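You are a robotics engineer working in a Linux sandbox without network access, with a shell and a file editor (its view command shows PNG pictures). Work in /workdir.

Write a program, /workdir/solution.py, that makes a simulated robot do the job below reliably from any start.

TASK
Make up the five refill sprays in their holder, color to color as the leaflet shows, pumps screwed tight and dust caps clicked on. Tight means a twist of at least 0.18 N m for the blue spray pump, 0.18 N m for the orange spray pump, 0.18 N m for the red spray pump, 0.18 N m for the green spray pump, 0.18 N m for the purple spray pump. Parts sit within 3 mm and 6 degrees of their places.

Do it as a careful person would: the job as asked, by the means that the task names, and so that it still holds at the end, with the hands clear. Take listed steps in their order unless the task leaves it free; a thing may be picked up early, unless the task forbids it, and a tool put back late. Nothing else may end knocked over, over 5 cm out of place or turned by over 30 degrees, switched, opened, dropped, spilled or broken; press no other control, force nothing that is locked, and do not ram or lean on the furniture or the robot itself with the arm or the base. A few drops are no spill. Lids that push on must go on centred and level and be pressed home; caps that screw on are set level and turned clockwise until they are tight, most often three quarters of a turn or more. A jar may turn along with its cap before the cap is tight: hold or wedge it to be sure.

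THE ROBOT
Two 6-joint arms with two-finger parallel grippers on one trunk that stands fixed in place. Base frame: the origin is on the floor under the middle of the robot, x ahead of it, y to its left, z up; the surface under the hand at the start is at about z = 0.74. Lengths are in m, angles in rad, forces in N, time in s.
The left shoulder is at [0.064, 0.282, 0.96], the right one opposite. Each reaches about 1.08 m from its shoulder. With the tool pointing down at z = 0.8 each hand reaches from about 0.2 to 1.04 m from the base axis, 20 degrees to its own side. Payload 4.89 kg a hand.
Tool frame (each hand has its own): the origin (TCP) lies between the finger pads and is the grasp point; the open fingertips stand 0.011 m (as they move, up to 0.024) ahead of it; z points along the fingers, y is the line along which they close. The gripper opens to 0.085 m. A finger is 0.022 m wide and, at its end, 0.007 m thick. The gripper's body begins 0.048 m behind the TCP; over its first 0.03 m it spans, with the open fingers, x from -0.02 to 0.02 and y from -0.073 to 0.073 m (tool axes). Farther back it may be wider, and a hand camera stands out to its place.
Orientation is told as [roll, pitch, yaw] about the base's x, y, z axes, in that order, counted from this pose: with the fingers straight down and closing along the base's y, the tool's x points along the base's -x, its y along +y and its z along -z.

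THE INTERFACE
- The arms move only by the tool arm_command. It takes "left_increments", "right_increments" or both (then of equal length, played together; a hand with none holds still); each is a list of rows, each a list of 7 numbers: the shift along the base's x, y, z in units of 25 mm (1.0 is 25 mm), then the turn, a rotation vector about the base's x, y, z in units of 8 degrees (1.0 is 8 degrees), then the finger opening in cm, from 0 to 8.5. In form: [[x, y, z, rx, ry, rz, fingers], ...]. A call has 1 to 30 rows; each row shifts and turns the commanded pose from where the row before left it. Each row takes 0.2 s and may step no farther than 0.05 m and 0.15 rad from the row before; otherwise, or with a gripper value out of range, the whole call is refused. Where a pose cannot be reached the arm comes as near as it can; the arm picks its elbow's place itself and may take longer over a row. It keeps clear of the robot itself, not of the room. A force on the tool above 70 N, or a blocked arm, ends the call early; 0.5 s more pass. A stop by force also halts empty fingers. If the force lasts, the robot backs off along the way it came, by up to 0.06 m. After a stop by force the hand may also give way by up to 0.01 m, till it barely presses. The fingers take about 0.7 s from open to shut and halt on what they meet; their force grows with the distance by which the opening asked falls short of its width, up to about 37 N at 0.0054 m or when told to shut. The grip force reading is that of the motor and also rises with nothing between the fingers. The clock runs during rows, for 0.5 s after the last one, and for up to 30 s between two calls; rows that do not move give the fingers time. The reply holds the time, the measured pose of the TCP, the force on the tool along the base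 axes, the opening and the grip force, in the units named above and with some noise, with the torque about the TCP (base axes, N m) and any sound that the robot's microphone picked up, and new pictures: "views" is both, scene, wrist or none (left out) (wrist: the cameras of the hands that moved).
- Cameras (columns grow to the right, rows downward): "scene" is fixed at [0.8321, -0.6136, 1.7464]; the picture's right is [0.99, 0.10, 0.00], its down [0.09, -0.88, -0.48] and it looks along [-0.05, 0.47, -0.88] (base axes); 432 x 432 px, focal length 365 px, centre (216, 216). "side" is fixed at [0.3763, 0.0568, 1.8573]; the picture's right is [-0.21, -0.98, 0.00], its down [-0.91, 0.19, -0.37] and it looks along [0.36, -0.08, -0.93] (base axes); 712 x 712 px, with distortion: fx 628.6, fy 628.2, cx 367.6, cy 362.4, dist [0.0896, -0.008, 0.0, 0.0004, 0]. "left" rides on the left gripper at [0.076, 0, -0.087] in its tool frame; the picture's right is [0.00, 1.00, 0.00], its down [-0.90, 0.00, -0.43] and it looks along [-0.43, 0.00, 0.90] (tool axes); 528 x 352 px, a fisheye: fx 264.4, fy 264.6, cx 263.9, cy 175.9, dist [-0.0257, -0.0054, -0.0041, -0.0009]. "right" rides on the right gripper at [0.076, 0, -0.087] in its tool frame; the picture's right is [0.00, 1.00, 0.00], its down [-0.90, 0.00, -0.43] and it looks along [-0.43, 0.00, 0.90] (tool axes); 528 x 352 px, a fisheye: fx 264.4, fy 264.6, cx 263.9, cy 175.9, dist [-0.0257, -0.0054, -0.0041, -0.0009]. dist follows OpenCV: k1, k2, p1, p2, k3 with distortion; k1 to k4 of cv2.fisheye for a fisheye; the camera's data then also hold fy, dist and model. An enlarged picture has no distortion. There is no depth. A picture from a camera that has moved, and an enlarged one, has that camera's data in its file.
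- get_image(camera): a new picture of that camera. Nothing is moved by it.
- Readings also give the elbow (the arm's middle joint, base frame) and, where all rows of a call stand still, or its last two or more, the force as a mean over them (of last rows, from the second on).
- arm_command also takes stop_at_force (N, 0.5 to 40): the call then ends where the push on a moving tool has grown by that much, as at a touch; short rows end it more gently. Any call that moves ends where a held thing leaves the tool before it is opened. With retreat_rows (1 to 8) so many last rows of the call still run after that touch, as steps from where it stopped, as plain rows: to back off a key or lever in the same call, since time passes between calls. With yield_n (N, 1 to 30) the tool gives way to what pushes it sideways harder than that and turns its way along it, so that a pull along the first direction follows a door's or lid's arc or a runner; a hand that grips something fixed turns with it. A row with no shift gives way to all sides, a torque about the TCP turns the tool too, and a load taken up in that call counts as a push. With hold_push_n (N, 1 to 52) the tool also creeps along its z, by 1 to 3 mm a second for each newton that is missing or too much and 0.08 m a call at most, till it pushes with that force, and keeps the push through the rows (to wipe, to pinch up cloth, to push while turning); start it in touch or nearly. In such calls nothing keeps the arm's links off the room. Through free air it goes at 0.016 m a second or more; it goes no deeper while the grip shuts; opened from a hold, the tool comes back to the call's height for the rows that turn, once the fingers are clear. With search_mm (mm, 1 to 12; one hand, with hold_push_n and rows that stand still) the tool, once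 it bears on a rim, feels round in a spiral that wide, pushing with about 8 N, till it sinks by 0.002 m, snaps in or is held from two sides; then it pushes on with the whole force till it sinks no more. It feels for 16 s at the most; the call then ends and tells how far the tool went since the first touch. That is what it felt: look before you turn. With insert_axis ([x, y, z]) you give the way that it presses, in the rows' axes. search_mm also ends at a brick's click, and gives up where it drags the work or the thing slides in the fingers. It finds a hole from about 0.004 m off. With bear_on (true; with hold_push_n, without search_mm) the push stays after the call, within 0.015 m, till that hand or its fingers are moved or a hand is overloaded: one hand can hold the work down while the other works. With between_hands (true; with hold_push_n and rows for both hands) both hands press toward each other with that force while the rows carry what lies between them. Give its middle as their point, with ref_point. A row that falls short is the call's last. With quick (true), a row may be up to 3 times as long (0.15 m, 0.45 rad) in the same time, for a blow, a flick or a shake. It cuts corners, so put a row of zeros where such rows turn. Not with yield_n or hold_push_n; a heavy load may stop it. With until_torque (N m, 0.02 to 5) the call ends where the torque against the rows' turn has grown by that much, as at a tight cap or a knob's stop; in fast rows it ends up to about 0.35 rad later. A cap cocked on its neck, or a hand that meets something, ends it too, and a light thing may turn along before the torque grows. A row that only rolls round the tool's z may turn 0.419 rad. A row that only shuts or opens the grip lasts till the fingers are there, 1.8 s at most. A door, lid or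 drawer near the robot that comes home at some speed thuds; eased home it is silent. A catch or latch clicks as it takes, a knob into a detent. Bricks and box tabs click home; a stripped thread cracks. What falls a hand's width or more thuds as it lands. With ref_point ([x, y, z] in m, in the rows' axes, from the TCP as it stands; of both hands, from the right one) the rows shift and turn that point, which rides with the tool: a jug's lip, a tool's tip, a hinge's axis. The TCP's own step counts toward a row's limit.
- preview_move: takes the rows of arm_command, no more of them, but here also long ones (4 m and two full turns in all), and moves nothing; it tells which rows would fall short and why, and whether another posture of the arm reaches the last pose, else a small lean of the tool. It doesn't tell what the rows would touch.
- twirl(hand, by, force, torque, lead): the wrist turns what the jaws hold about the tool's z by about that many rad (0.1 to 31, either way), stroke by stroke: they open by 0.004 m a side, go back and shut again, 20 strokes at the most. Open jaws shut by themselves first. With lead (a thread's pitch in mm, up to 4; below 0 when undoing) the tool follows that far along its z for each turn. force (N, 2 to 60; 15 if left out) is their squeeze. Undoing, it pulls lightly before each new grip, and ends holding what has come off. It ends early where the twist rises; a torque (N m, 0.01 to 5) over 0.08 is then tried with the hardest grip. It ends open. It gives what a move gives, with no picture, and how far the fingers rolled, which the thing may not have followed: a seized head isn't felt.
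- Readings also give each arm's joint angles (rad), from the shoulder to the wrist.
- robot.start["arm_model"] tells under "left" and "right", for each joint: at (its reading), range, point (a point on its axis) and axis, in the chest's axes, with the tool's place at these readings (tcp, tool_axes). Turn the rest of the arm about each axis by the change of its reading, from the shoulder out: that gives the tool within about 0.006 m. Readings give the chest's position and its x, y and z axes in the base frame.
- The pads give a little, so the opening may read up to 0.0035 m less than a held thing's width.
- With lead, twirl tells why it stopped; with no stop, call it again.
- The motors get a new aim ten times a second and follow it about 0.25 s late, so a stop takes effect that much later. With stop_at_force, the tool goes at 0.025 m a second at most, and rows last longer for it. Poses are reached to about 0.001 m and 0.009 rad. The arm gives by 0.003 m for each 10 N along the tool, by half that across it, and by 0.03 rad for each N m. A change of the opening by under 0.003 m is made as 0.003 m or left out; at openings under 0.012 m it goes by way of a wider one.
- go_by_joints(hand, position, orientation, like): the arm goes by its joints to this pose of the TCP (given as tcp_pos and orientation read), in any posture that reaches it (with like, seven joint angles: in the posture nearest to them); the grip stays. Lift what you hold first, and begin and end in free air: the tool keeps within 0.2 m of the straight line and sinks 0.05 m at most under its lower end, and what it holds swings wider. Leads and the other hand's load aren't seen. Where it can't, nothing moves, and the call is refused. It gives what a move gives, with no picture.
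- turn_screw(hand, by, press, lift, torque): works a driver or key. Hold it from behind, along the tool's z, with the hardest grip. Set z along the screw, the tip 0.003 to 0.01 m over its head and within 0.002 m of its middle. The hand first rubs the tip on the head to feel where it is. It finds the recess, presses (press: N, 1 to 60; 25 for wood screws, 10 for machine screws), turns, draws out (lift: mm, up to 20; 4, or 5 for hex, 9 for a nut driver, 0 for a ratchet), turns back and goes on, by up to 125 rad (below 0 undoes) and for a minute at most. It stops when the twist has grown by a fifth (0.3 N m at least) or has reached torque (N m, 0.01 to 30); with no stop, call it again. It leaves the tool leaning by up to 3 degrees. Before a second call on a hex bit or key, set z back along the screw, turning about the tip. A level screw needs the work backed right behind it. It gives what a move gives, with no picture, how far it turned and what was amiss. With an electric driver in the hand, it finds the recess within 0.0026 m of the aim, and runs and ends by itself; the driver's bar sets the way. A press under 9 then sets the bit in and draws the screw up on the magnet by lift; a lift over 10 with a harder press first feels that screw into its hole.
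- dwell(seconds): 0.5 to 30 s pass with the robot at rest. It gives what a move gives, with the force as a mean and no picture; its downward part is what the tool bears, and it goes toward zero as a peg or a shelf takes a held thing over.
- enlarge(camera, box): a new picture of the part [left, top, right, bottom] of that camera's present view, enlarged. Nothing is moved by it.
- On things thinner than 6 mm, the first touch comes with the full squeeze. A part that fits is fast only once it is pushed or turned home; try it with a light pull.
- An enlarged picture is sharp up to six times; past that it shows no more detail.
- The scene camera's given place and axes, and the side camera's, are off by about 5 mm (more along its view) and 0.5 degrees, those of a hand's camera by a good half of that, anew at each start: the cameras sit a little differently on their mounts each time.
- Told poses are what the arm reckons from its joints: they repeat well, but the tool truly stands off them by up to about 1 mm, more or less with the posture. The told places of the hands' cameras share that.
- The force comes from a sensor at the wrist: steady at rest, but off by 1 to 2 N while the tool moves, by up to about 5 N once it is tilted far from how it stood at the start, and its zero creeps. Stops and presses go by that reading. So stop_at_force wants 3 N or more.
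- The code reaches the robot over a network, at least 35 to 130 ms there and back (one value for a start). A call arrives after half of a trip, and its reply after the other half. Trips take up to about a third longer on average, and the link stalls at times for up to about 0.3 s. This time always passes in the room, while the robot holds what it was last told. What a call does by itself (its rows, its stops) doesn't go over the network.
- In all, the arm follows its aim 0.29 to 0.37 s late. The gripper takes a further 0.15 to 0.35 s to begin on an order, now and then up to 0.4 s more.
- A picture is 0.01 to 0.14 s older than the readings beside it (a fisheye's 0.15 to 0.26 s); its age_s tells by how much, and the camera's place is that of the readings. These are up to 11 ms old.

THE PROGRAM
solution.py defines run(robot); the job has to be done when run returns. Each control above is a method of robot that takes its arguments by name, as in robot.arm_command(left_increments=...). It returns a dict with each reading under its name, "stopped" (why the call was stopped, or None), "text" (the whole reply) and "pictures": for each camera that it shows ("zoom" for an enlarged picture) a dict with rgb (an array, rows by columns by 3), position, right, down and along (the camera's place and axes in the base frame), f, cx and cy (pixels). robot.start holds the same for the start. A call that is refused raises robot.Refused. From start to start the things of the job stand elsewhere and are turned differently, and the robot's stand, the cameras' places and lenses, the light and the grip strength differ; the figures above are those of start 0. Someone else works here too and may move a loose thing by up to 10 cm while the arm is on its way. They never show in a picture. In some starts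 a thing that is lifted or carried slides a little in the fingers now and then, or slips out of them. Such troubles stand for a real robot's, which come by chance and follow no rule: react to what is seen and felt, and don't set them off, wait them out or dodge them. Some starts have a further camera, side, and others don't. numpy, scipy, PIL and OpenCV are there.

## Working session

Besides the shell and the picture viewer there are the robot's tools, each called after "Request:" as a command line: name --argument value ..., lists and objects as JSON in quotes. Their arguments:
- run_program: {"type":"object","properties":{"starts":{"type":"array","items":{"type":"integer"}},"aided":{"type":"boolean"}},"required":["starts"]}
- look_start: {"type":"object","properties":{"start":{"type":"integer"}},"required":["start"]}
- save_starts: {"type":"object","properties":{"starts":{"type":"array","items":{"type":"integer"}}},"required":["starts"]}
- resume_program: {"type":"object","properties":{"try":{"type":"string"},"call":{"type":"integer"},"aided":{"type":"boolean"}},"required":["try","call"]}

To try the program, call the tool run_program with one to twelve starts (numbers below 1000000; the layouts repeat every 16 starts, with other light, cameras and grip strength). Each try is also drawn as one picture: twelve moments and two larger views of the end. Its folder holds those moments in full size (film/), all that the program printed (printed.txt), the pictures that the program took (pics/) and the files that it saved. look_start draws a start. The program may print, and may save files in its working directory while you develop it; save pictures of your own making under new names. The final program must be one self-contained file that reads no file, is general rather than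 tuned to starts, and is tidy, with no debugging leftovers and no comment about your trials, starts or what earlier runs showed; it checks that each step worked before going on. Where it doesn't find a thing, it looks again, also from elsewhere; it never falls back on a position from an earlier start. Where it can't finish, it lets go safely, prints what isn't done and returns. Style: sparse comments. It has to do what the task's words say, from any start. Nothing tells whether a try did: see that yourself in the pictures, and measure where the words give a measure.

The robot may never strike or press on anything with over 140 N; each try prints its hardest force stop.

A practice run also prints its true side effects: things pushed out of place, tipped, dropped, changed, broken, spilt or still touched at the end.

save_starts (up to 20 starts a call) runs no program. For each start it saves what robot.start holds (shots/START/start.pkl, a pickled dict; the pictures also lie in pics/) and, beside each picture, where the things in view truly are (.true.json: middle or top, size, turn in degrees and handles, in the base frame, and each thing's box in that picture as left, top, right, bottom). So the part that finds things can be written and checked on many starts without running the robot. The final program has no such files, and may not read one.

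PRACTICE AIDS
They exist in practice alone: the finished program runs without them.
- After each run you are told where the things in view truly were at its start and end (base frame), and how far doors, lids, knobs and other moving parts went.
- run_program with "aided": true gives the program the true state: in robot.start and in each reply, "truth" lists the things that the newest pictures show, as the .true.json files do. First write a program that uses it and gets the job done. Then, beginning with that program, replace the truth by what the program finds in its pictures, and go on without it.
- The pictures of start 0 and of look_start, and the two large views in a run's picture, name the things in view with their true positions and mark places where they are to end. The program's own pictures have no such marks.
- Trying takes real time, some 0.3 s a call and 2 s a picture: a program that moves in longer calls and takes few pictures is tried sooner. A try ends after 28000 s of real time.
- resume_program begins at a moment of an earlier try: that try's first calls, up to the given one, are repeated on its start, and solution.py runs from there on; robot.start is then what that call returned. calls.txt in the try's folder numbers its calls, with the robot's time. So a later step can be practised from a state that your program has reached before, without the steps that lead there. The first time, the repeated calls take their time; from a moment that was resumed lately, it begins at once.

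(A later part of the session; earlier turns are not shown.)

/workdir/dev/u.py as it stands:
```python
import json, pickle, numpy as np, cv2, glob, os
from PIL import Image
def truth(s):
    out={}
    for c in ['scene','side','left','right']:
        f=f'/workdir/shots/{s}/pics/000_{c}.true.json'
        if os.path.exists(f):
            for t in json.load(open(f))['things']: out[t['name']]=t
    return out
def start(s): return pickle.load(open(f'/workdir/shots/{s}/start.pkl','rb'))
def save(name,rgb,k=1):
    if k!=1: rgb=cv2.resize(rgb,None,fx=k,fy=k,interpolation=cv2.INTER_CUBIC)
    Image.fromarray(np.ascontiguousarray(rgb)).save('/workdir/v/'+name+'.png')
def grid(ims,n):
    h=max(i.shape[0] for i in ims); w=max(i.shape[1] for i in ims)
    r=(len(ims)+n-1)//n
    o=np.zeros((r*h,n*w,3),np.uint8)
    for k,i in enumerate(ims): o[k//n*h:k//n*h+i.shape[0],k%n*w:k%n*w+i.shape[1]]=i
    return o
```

View /workdir/v/a.png

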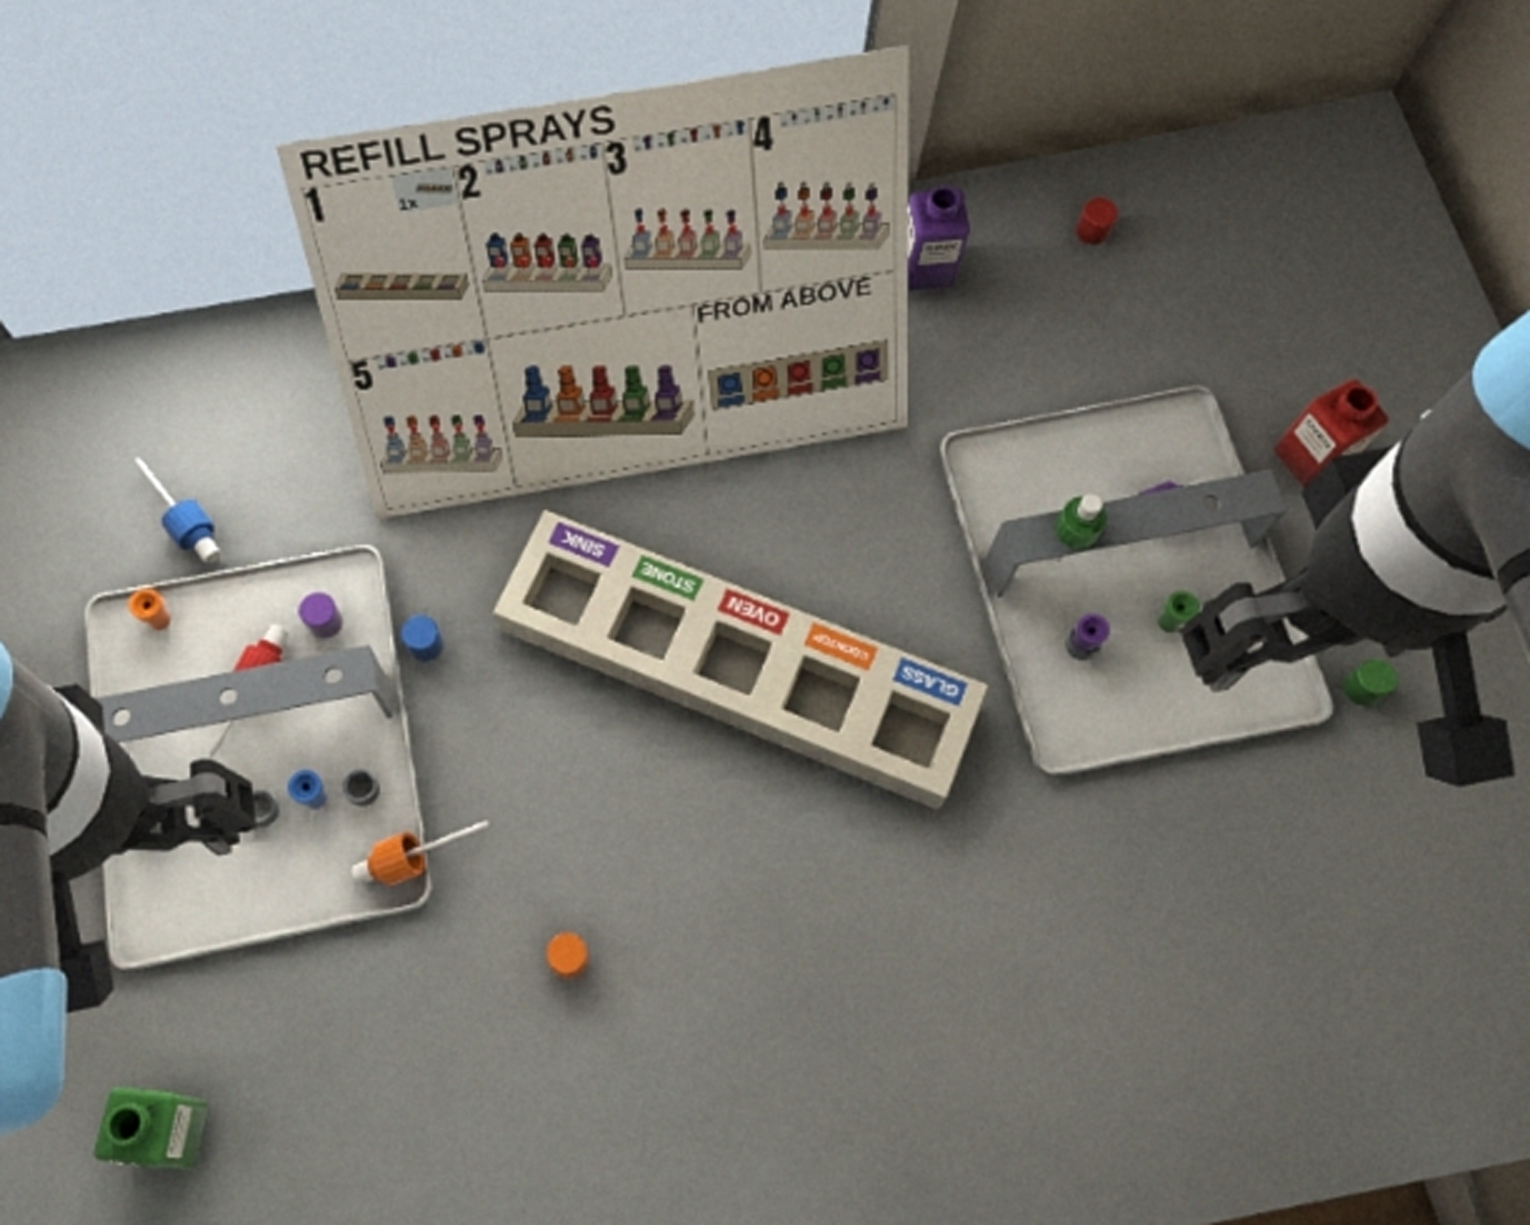

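View /workdir/v/b.png

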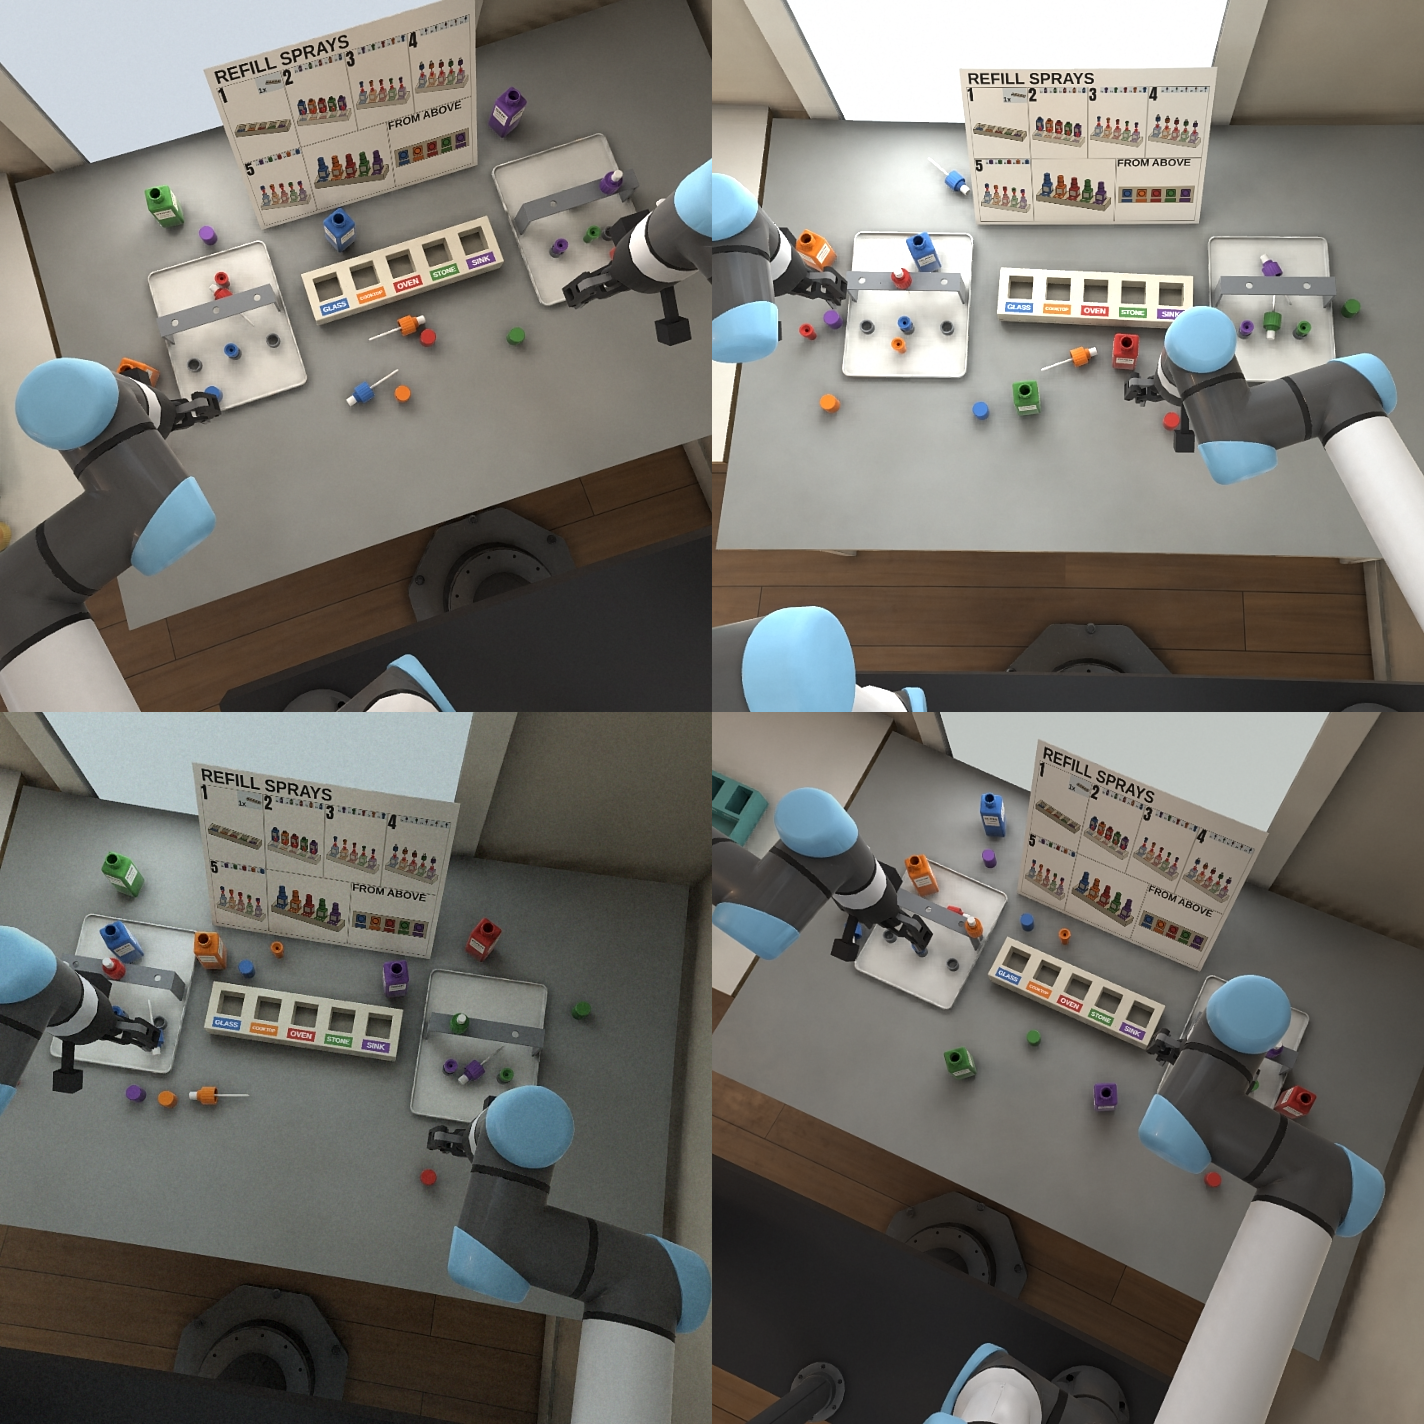

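```bash
cd /workdir/dev; python3 -c "
from u import *
for n,r in zip('abc',[range(5,9),range(9,13),range(13,16)]):
    save(n,grid([start(i)['pictures']['side']['rgb'] for i in r],2))
for i in range(16):
    t=truth(i)
    print(i,'holder',t['bottle holder']['centre'],t['bottle holder']['yaw'], [ (k.split()[0][0]+k.split()[-1],v['centre'],v['tilt']) for k,v in t.items() if v['tilt'] or 'pump' in k])
"
```

```text
0 holder [0.732, -0.065, 0.76] 55.0 [('bpump', [0.939, 0.327, 0.756], 90), ('opump', [0.637, 0.18, 0.769], 111), ('rpump', [0.78, 0.289, 0.759], 90)]
1 holder [0.742, 0.06, 0.76] -90.0 [('bpump', [0.559, 0.174, 0.756], 90), ('opump', [0.644, 0.102, 0.756], 90), ('rpump', [0.774, 0.368, 0.759], 90)]
2 holder [0.801, 0.0, 0.76] -92.0 [('bpump', [1.049, 0.282, 0.755], 90), ('opump', [0.684, 0.046, 0.756], 90), ('rpump', [0.81, 0.34, 0.805], 0)]
3 holder [0.787, -0.045, 0.76] -90.0 [('bpump', [0.732, 0.226, 0.76], 91), ('opump', [0.628, 0.082, 0.756], 90), ('rpump', [0.81, 0.29, 0.805], 0)]
4 holder [0.742, -0.09, 0.76] -90.0 [('bpump', [0.656, 0.373, 0.755], 90), ('opump', [0.76, 0.138, 0.805], 1), ('rpump', [0.787, 0.231, 0.76], 90)]
5 holder [0.742, -0.13, 0.76] -27.0 [('bpump', [0.715, 0.383, 0.754], 86), ('opump', [0.717, 0.116, 0.767], 93), ('rpump', [0.823, 0.273, 0.759], 90)]
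6 holder [0.795, 0.042, 0.76] -92.0 [('bpump', [0.702, 0.219, 0.756], 90), ('opump', [0.695, 0.423, 0.759], 90), ('rpump', [0.81, 0.39, 0.805], 0)]
7 holder [0.742, -0.04, 0.76] -90.0 [('bpump', [0.576, 0.272, 0.756], 90), ('opump', [0.503, 0.148, 0.755], 90), ('rpump', [0.705, 0.246, 0.759], 90)]
8 holder [0.742, 0.11, 0.76] -90.0 [('bpump', [0.653, 0.289, 0.754], 86), ('opump', [0.893, 0.469, 0.756], 90), ('rpump', [0.76, 0.44, 0.805], 0)]
9 holder [0.795, -0.065, 0.76] -90.0 [('bpump', [0.939, 0.38, 0.756], 90), ('opump', [0.553, 0.079, 0.756], 90), ('rpump', [0.834, 0.346, 0.76], 90)]
10 holder [0.797, -0.02, 0.76] 60.0 [('bpump', [0.948, 0.415, 0.76], 90), ('opump', [0.57, 0.272, 0.755], 90), ('rpump', [0.86, 0.34, 0.805], 0)]
11 holder [0.8, 0.019, 0.76] -88.0 [('bpump', [0.92, 0.308, 0.759], 90), ('opump', [0.812, 0.484, 0.756], 90), ('rpump', [0.764, 0.285, 0.759], 90)]
12 holder [0.795, 0.052, 0.76] 153.0 [('bpump', [0.974, 0.537, 0.755], 90), ('opump', [0.897, 0.236, 0.755], 90), ('rpump', [0.88, 0.381, 0.759], 90)]
13 holder [0.74, 0.05, 0.76] -91.0 [('bpump', [0.855, 0.223, 0.765], 111), ('opump', [0.581, 0.228, 0.756], 90), ('rpump', [0.777, 0.367, 0.76], 90)]
14 holder [0.779, -0.033, 0.76] -87.0 [('bpump', [0.898, 0.392, 0.76], 90), ('opump', [0.949, 0.25, 0.755], 90), ('rpump', [0.759, 0.362, 0.76], 90)]
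15 holder [0.832, 0.047, 0.76] -93.0 [('bpump', [0.634, 0.208, 0.756], 90), ('opump', [0.707, 0.034, 0.756], 90), ('rpump', [0.86, 0.39, 0.805], 0)]
```

View /workdir/v/a.png

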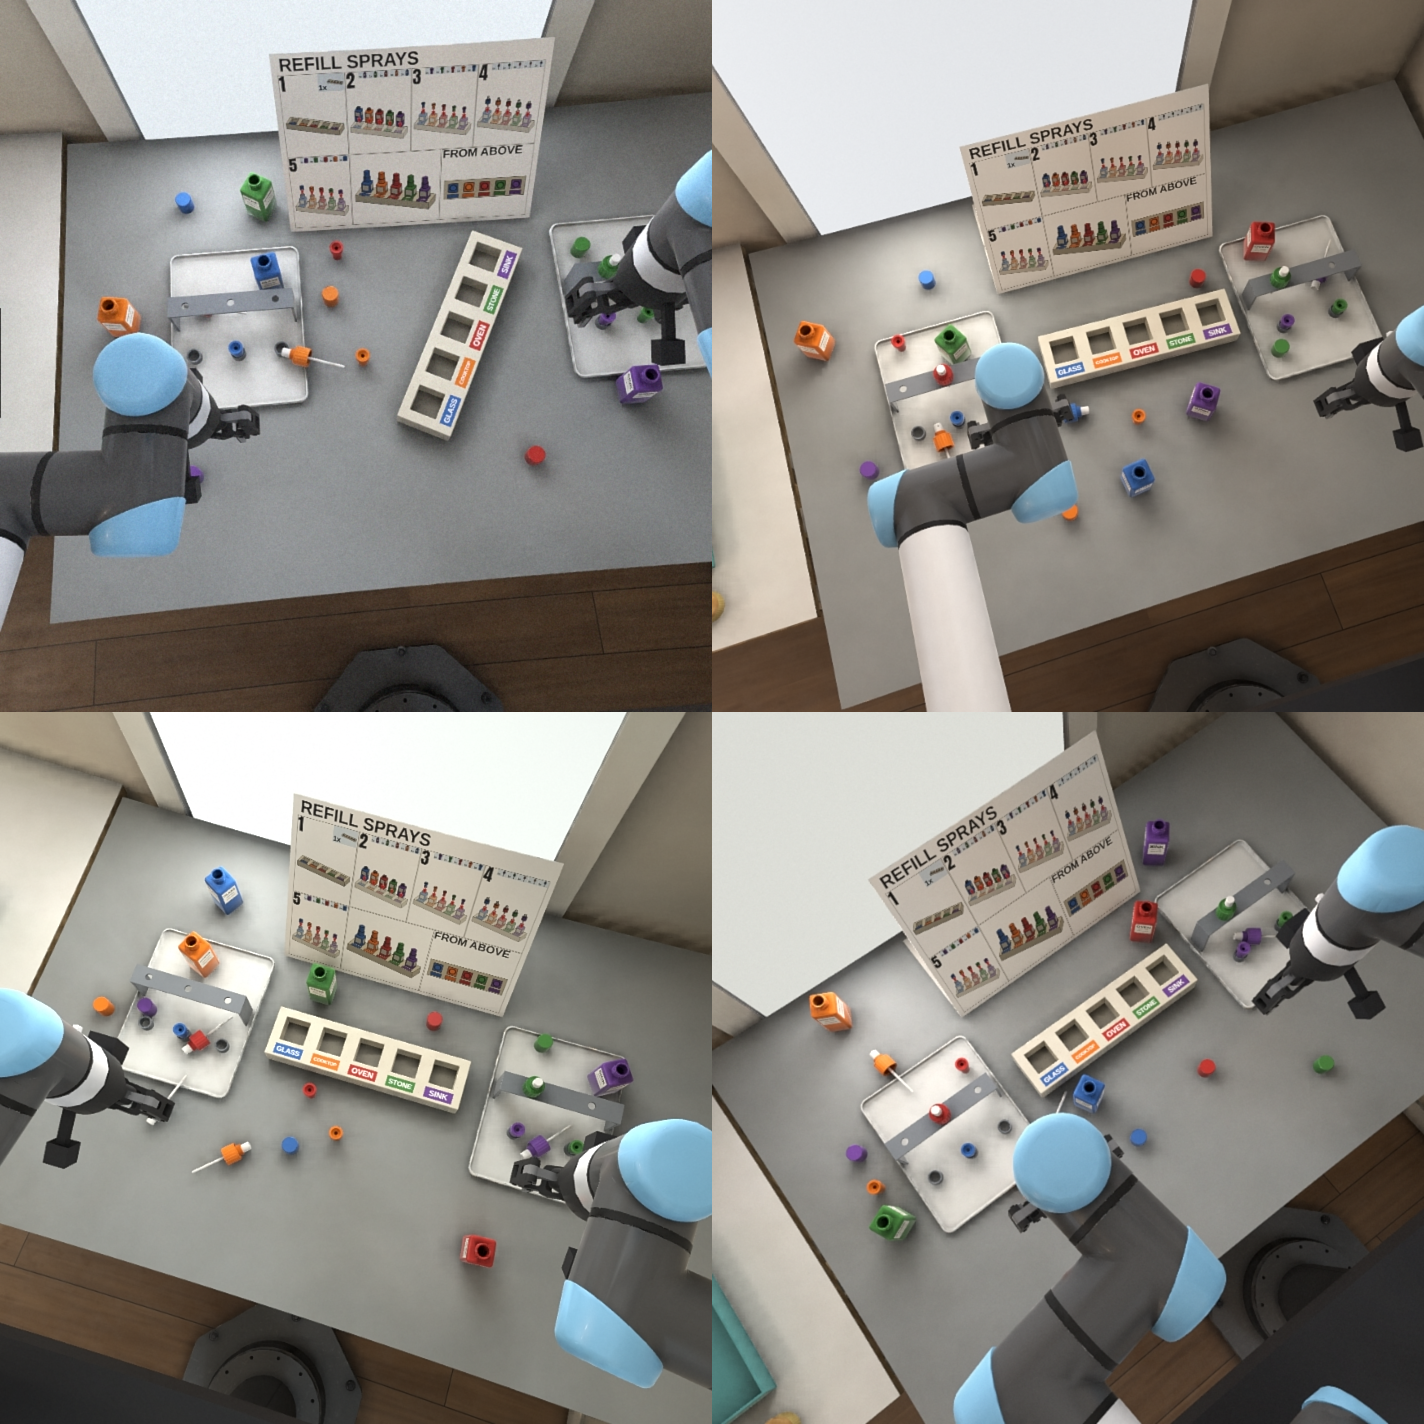

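View /workdir/v/b.png

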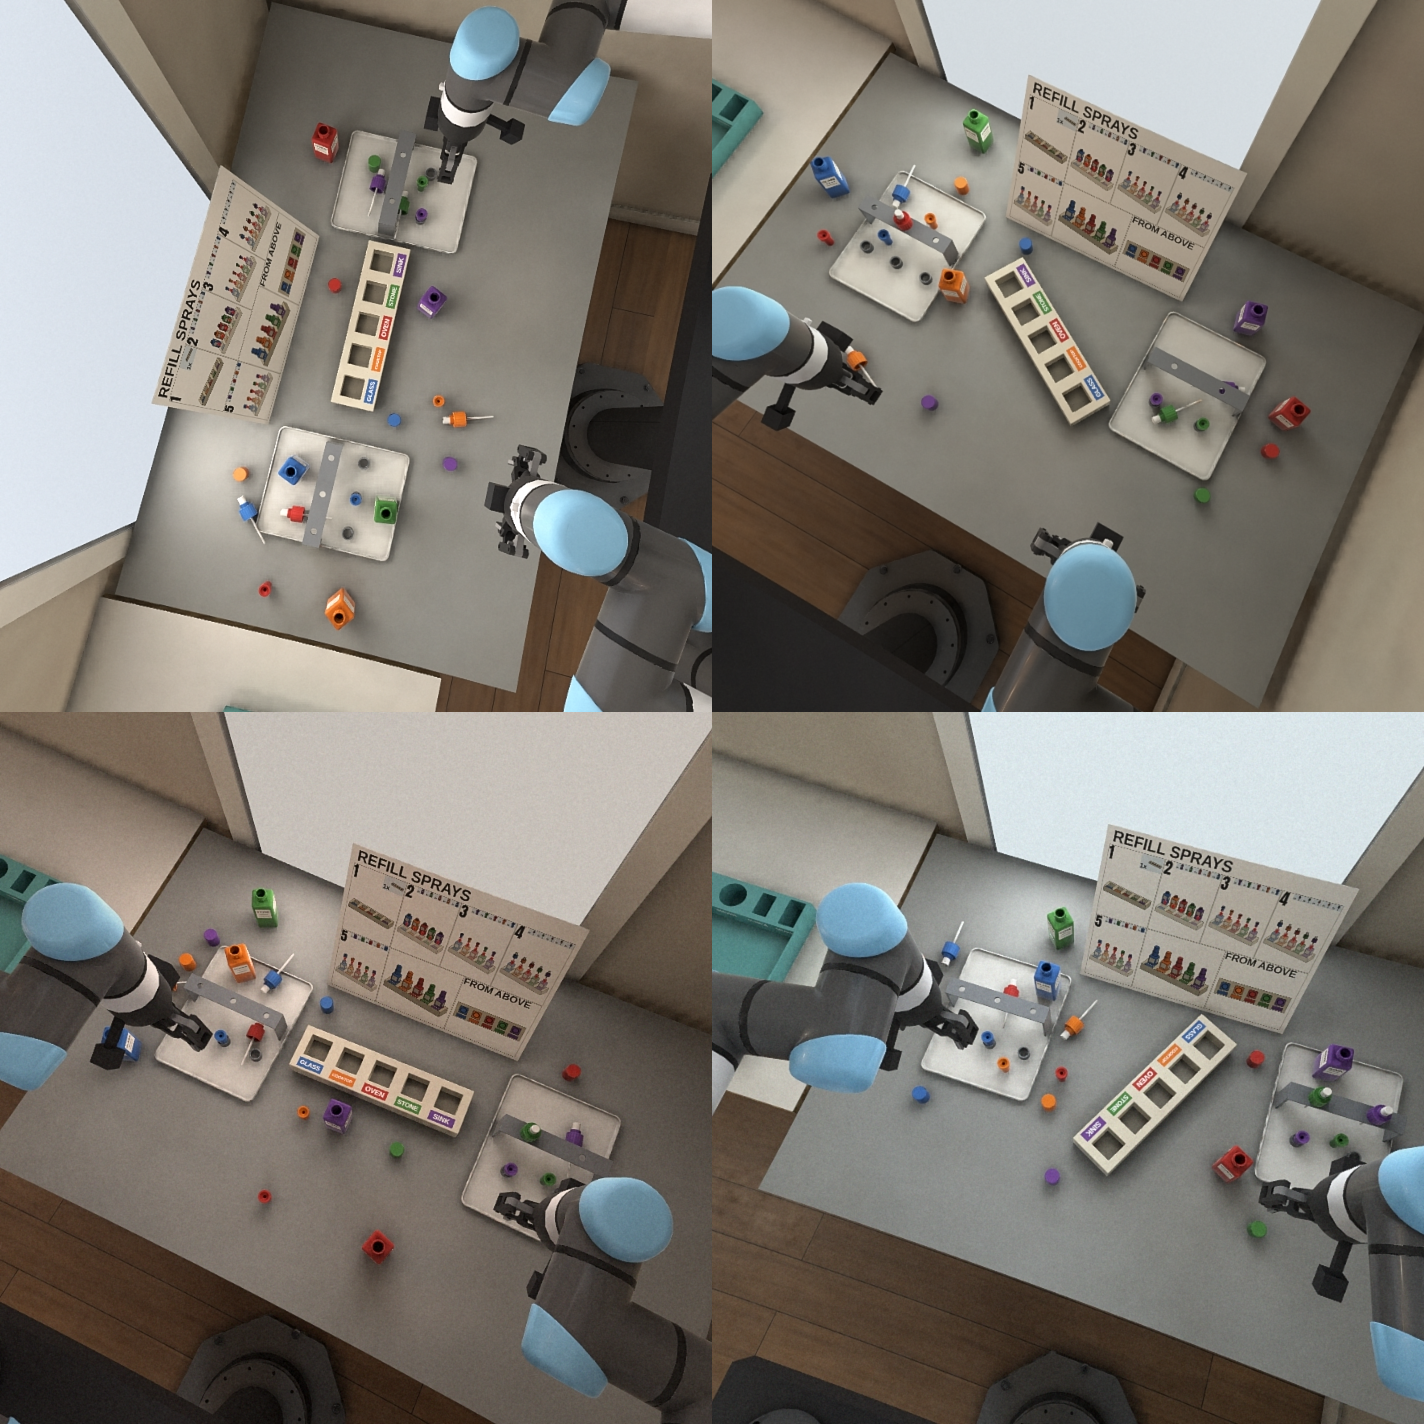

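View /workdir/v/c.png

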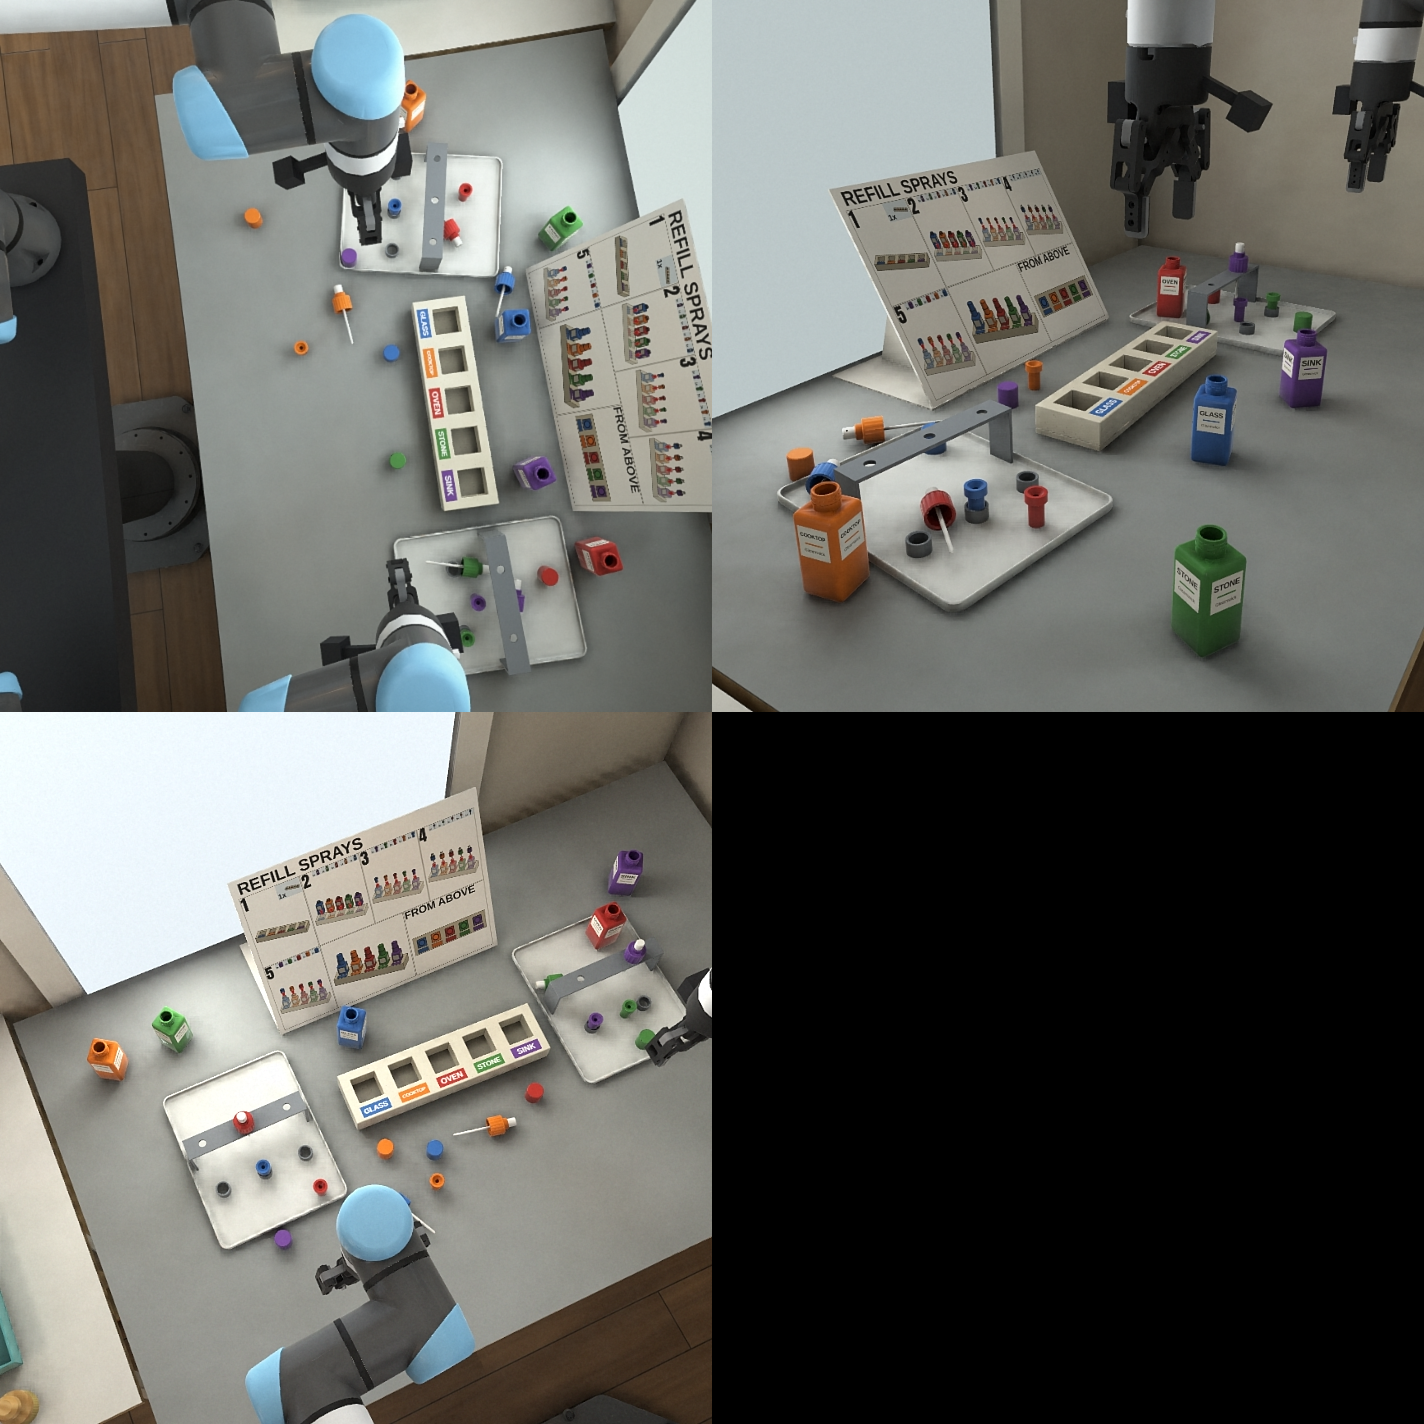

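```bash
cd /workdir; cat > dev/lib0.py <<'E'
import numpy as np, pickle
from scipy.spatial.transform import Rotation as Rot
R0=np.diag([-1.,1,-1])
def rot(o): return Rot.from_euler('xyz',o).as_matrix()@R0
def Rz(a): return Rot.from_rotvec([0,0,a]).as_matrix()
def Rv(v): return Rot.from_rotvec(v).as_matrix()
class B:
    def __init__(s,robot):
        s.r=robot; s.last=robot.start; s.g={h:robot.start[h+'_grip_width'] for h in('left','right')}
    def pose(s,h): return np.array(s.last[h+'_tcp_pos']),rot(s.last[h+'_orientation'])
    def move(s,h,p=None,R=None,g=None,step=.04,n=None,**k):
        p0,Ra=s.pose(h)
        p=p0 if p is None else np.array(p); R=Ra if R is None else R
        if g is not None: s.g[h]=g
        d=p-p0; w=Rot.from_matrix(R@Ra.T).as_rotvec()
        n=n or int(max(1,np.ceil(np.linalg.norm(d)/step),np.ceil(np.linalg.norm(w)/.14)))
        row=list(d/n/.025)+list(np.degrees(w)/n/8)+[min(8.5,s.g[h]*100)]
        while n>0:
            s.last=s.r.arm_command(**{h+'_increments':[row]*min(n,30)},**k); n-=30
            if s.last['stopped']: print('STOP',s.last['stopped']); break
        return s.last
E
cat dev/lib0.py > solution.py; cat >> solution.py <<'E'
def run(robot):
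    b=B(robot)
    print([t['name'] for t in robot.start['truth']] if isinstance(robot.start['truth'],list) else robot.start['truth'])
    r=b.move('left',[.55,.45,1.1],R0)
    print(r['text'])
    r=b.move('right',[.55,-.45,1.1],R0)
    r=robot.get_image(camera='side'); print(r['text']); print(r.keys())
    r=robot.enlarge(camera='side',box=[210,140,470,340]); print(r['text']); print({k:(v if k!='rgb' else v.shape) for k,v in r['pictures']['zoom'].items()})
    for box in ([260,180,350,270],[330,170,420,260],[390,160,480,250],[230,250,320,340],[290,240,390,320],[370,230,470,310]):
        robot.enlarge(camera='side',box=box)
    b.move('right',[.6,-.35,.95],R0,views='wrist')
    print(b.last['truth'])
    r=robot.enlarge(camera='right',box=[200,120,330,250]); print(r['text']); print({k:(v if k!='rgb' else v.shape) for k,v in r['pictures']['zoom'].items()})
    r=robot.enlarge(camera='right',box=[0,0,528,352]); print(r['text']); print({k:(v if k!='rgb' else v.shape) for k,v in r['pictures']['zoom'].items()})
    r=robot.enlarge(camera='right',box=[350,100,450,300]); print(r['text']); print({k:(v if k!='rgb' else v.shape) for k,v in r['pictures']['zoom'].items()})
    b.move('left',[.66,.18,.86],R0,views='wrist')
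    r=robot.enlarge(camera='left',box=[180,60,350,230])
    b.move('left',[.55,.37,.92],R0,views='wrist')
    r=robot.enlarge(camera='left',box=[180,0,350,170])
    b.move('left',[.70,.25,.86],R0,views='wrist')
    r=robot.enlarge(camera='left',box=[180,60,350,230])
    b.move('left',[.70,.25,.95],R0)
    b.move('left',[.92,.33,.95],R0)
    b.move('left',[.94,.33,.84],R0,views='wrist')
    r=robot.enlarge(camera='left',box=[180,60,350,230])
    b.move('left',[.92,.33,1.0],R0)
    b.move('left',[.73,.0,1.0],R0)
    b.move('left',[.73,-.05,.88],R0,views='wrist')
    print(robot.preview_move(left_increments=[[20,0,0,0,0,0,8.5]])['text'])
    print(robot.preview_move(left_increments=[[2,0,0,0,0,0,8.5]]))
E
```

```text
(no output)
```

Request:
run_program --starts '[0]' --aided true

```text
start 0: the program ran to its end; ended at 24 s after 29 calls; force stops 0; side effects: none; picture: runs/002_start0/film.png
truly, at the start (base frame, m): bottle holder middle [0.732, -0.065, 0.76], turned 55.0 degrees; blue refill bottle middle [0.824, 0.477, 0.789], turned -152.0 degrees; blue refill pod middle [0.695, 0.252, 0.762], turned 13.0 degrees; orange refill bottle middle [0.644, 0.481, 0.789], turned 175.0 degrees; orange refill pod middle [0.854, 0.348, 0.762], turned 101.0 degrees; red refill bottle middle [0.807, -0.536, 0.789], turned 108.0 degrees; red refill pod middle [0.698, 0.435, 0.758], turned -115.0 degrees; green refill bottle middle [0.493, 0.37, 0.789], turned -19.0 degrees; green refill pod middle [0.698, -0.388, 0.762], turned 47.0 degrees; purple refill bottle middle [1.036, -0.293, 0.789], turned 174.0 degrees; purple refill pod middle [0.694, -0.32, 0.762], turned -90.0 degrees; blue spray pump middle [0.939, 0.327, 0.756], turned -153.0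 degrees; blue dust cap middle [0.796, 0.159, 0.754], turned -92.0 degrees; orange spray pump middle [0.637, 0.18, 0.769], turned 65.0 degrees; orange dust cap middle [0.547, 0.095, 0.754], turned 28.0 degrees; red spray pump middle [0.78, 0.289, 0.759], turned -124.0 degrees
truly, at the end (base frame, m): bottle holder middle [0.732, -0.065, 0.76], turned 55.0 degrees; blue refill bottle middle [0.824, 0.477, 0.789], turned -152.0 degrees; blue refill pod middle [0.695, 0.252, 0.762], turned 13.0 degrees; orange refill bottle middle [0.644, 0.481, 0.789], turned 175.0 degrees; orange refill pod middle [0.854, 0.348, 0.762], turned 101.0 degrees; red refill bottle middle [0.807, -0.536, 0.789], turned 108.0 degrees; red refill pod middle [0.698, 0.435, 0.758], turned -115.0 degrees; green refill bottle middle [0.493, 0.37, 0.789], turned -19.0 degrees; green refill pod middle [0.698, -0.388, 0.762], turned 47.0 degrees; purple refill bottle middle [1.036, -0.293, 0.789], turned 174.0 degrees; purple refill pod middle [0.694, -0.32, 0.762], turned -90.0 degrees; blue spray pump middle [0.939, 0.327, 0.756], turned -153.0 degrees; blue dust cap middle [0.796, 0.159, 0.754], turned -92.0 degrees; orange spray pump middle [0.637, 0.18, 0.769], turned 65.0 degrees; orange dust cap middle [0.547, 0.095, 0.754], turned 28.0 degrees; red spray pump middle [0.78, 0.289, 0.759], turned -124.0 degrees
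pose from here)
{'stopped': None, 'text': 'every row is in reach', 'every row is in reach': '', 'truth': [{'name': 'bottle holder', 'centre': [0.732, -0.065, 0.76], 'size': [0.35, 0.09, 0.04], 'yaw': 55.0, 'tilt': 0, 'foot_top_z': [0.74, 0.78]}, {'name': 'blue refill bottle', 'centre': [0.824, 0.477, 0.789], 'size': [0.042, 0.042, 0.098], 'yaw': -152.0, 'tilt': 0, 'foot_top_z': [0.74, 0.838]}, {'name': 'blue refill pod', 'centre': [0.695, 0.252, 0.762], 'size': [0.023, 0.023, 0.037], 'yaw': 13.0, 'tilt': 0, 'foot_top_z': [0.744, 0.781]}, {'name': 'orange refill bottle', 'centre': [0.644, 0.481, 0.789], 'size': [0.042, 0.042, 0.098], 'yaw': 175.0, 'tilt': 0, 'foot_top_z': [0.74, 0.838]}, {'name': 'orange refill pod', 'centre': [0.854, 0.348, 0.762], 'size': [0.023, 0.023, 0.037], 'yaw': 101.0, 'tilt': 0, 'foot_top_z': [0.744, 0.781]}, {'name': 'red refill bottle', 'centre': [0.807, -0.536, 0.789], 'size': [0.042, 0.042, 0.098], 'yaw': 108.0, 'tilt': 0, 'foot_top_z': [0.74, 0.838]}, {'name': 'red refill pod', 'centre': [0.698, 0.435, 0.758], 'size': [0.023, 0.023, 0.037], 'yaw': -115.0, 'tilt': 0, 'foot_top_z': [0.74, 0.777]}, {'name': 'green refill bottle', 'centre': [0.493, 0.37, 0.789], 'size': [0.042, 0.042, 0.098], 'yaw': -19.0, 'tilt': 0, 'foot_top_z': [0.74, 0.838]}, {'name': 'green refill pod', 'centre': [0.698, -0.388, 0.762], 'size': [0.023, 0.023, 0.037], 'yaw': 47.0, 'tilt': 0, 'foot_top_z': [0.744, 0.781]}, {'name': 'purple refill bottle', 'centre': [1.036, -0.293, 0.789], 'size': [0.042, 0.042, 0.098], 'yaw': 174.0, 'tilt': 0, 'foot_top_z': [0.74, 0.838]}, {'name': 'purple refill pod', 'centre': [0.694, -0.32, 0.762], 'size': [0.023, 0.023, 0.037], 'yaw': -90.0, 'tilt': 0, 'foot_top_z': [0.744, 0.781]}, {'name': 'blue spray pump', 'centre': [0.939, 0.327, 0.756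], 'size': [0.031, 0.031, 0.106], 'yaw': -153.0, 'tilt': 90, 'foot_top_z': [0.74, 0.771]}, {'name': 'blue dust cap', 'centre': [0.796, 0.159, 0.754], 'size': [0.027, 0.027, 0.028], 'yaw': -92.0, 'tilt': 0, 'foot_top_z': [0.74, 0.768]}, {'name': 'orange spray pump', 'centre': [0.637, 0.18, 0.769], 'size': [0.031, 0.031, 0.106], 'yaw': 65.0, 'tilt': 111, 'foot_top_z': [0.733, 0.805]}, {'name': 'orange dust cap', 'centre': [0.547, 0.095, 0.754], 'size': [0.027, 0.027, 0.028], 'yaw': 28.0, 'tilt': 0, 'foot_top_z': [0.74, 0.768]}, {'name': 'red spray pump', 'centre': [0.78, 0.289, 0.759], 'size': [0.031, 0.031, 0.106], 'yaw': -124.0, 'tilt': 90, 'foot_top_z': [0.741, 0.777]}], 'pictures': {}}
```

```bash
cd /workdir; ls runs/*/ runs/*/pics; cut -c1-700 runs/002_start0/printed.txt | grep -v joint | head -90; cat runs/002_start0/calls.txt | cut -c1-200
```

```text
runs/002_start0/:
calls.txt
film
film.png
pics
printed.txt
solution.py

runs/002_start0/pics:
000_left.json
000_left.png
000_right.json
000_right.png
000_scene.json
000_scene.png
000_side.json
000_side.png
003_side.json
003_side.png
004_zoom.json
004_zoom.png
005_zoom.json
005_zoom.png
006_zoom.json
006_zoom.png
007_zoom.json
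007_zoom.png
008_zoom.json
008_zoom.png
009_zoom.json
009_zoom.png
010_zoom.json
010_zoom.png
011_right.json
011_right.png
013_zoom.json
013_zoom.png
014_zoom.json
014_zoom.png
015_zoom.json
015_zoom.png
016_left.json
016_left.png
017_zoom.json
017_zoom.png
018_left.json
018_left.png
020_zoom.json
020_zoom.png
021_left.json
021_left.png
022_zoom.json
022_zoom.png
026_left.json
026_left.png
027_zoom.json
027_zoom.png
031_left.json
031_left.png
['bottle holder', 'blue refill bottle', 'blue refill pod', 'orange refill bottle', 'orange refill pod', 'red refill bottle', 'red refill pod', 'green refill bottle', 'green refill pod', 'purple refill bottle', 'purple refill pod', 'blue spray pump', 'blue dust cap', 'orange spray pump', 'orange dust cap', 'red spray pump']
t: 1.8
left_tcp_pos: [0.5497, 0.4494, 1.1]
left_orientation: [-0.004, -0.002, 0.0]
left_force: [0.5, -0.3, 0.1]
left_moment: [0.05, 0.08, 0.0]
left_grip_width: 0.0851
left_finger_force: 0.1
left_elbow: [0.0449, 0.4069, 1.385]
right_tcp_pos: [0.5687, -0.3098, 1.0953]
right_orientation: [0.0, 0.0, 0.0]
right_force: [-0.2, 0.1, 0.0]
right_moment: [-0.01, -0.02, 0.0]
right_grip_width: 0.0851
right_finger_force: 0.0
right_elbow: [0.0739, -0.414, 1.385]
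chest position: [0.0001, 0.0001, 0.96]
chest axes: [[1.0, 0.0001, 0.0], [-0.0001, 1.0, -0.0001], [0.0, 0.0001, 1.0]]
taken
dict_keys(['stopped', 'text', 'taken', 'truth', 'pictures'])
2.75 times; it has an f, cx and cy of its own
{'position': array([0.3763, 0.0568, 1.8573]), 'right': array([-0.2057, -0.9786,  0.    ]), 'down': array([-0.9083,  0.1909, -0.3722]), 'along': array([ 0.3642, -0.0766, -0.9281]), 'f': 1728.7, 'cx': 431.1, 'cy': 689.3, 'age_s': 0.117, 'rgb': (712, 712, 3)}
[{'name': 'bottle holder', 'centre': [0.732, -0.065, 0.76], 'size': [0.35, 0.09, 0.04], 'yaw': 55.0, 'tilt': 0, 'foot_top_z': [0.74, 0.78]}, {'name': 'blue refill bottle', 'centre': [0.824, 0.477, 0.789], 'size': [0.042, 0.042, 0.098], 'yaw': -152.0, 'tilt': 0, 'foot_top_z': [0.74, 0.838]}, {'name': 'blue refill pod', 'centre': [0.695, 0.252, 0.762], 'size': [0.023, 0.023, 0.037], 'yaw': 13.0, 'tilt': 0, 'foot_top_z': [0.744, 0.781]}, {'name': 'orange refill bottle', 'centre': [0.644, 0.481, 0.789], 'size': [0.042, 0.042, 0.098], 'yaw': 175.0, 'tilt': 0, 'foot_top_z': [0.74, 0.838]}, {'name': 'orange refill pod', 'centre': [0.854, 0.348, 0.762], 'size': [0.023, 0.023, 0.037], 'yaw': 101.0, '
3.86 times; it has an f, cx and cy of its own
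{'position': array([ 0.524 , -0.3492,  1.0363]), 'right': array([-7.0e-04,  1.0e+00, -1.2e-03]), 'down': array([0.9035, 0.0011, 0.4284]), 'along': array([ 4.284e-01, -8.000e-04, -9.035e-01]), 'f': 1019.8, 'cx': 259.1, 'cy': 225.3, 'age_s': 0.162, 'rgb': (528, 528, 3)}
0.47 times; it has an f, cx and cy of its own
{'position': array([ 0.5238, -0.3492,  1.0362]), 'right': array([-8.e-04,  1.e+00, -8.e-04]), 'down': array([0.9034, 0.001 , 0.4288]), 'along': array([ 4.288e-01, -4.000e-04, -9.034e-01]), 'f': 123.1, 'cx': 263.8, 'cy': 263.8, 'age_s': 0.165, 'rgb': (528, 528, 3)}
1.95 times; it has an f, cx and cy of its own
{'position': array([ 0.5237, -0.3492,  1.0362]), 'right': array([-8.e-04,  1.e+00, -6.e-04]), 'down': array([9.032e-01, 9.000e-04, 4.291e-01]), 'along': array([ 4.291e-01, -1.000e-04, -9.032e-01]), 'f': 516.5, 'cx': -76.9, 'cy': 190.5, 'age_s': 0.169, 'rgb': (528, 528, 3)}
{'stopped': None, 'text': 'every row is in reach', 'every row is in reach': '', 'truth': [{'name': 'bottle holder', 'centre': [0.732, -0.065, 0.76], 'size': [0.35, 0.09, 0.04], 'yaw': 55.0, 'tilt': 0, 'foot_top_z': [0.74, 0.78]}, {'name': 'blue refill bottle', 'centre': [0.824, 0.477, 0.789], 'size': [0.042, 0.042, 0.098], 'yaw': -152.0, 'tilt': 0, 'foot_top_z': [0.74, 0.838]}, {'name': 'blue refill pod', 'centre': [0.695, 0.252, 0.762], 'size': [0.023, 0.023, 0.037], 'yaw': 13.0, 'tilt': 0, 'foot_top_z': [0.744, 0.781]}, {'name': 'orange refill bottle', 'centre': [0.644, 0.481, 0.789], 'size': [0.042, 0.042, 0.098], 'yaw': 175.0, 'tilt': 0, 'foot_top_z': [0.74, 0.838]}, {'name': 'orange ref
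1 1.8 s arm_command
2 3.3 s arm_command
3 3.4 s get_image
4 3.4 s enlarge
5 3.5 s enlarge
6 3.6 s enlarge
7 3.7 s enlarge
8 3.8 s enlarge
9 3.8 s enlarge
10 3.9 s enlarge
11 5.7 s arm_command
12 5.7 s enlarge
13 5.8 s enlarge
14 5.9 s enlarge
15 8.8 s arm_command
16 8.8 s enlarge
17 10.8 s arm_command
18 10.9 s enlarge
19 13.0 s arm_command
20 13.1 s enlarge
21 14.4 s arm_command
22 16.4 s arm_command
23 17.7 s arm_command
24 17.8 s enlarge
25 19.5 s arm_command
26 22.3 s arm_command
27 23.8 s arm_command
28 23.9 s preview_move
29 23.9 s preview_move
```

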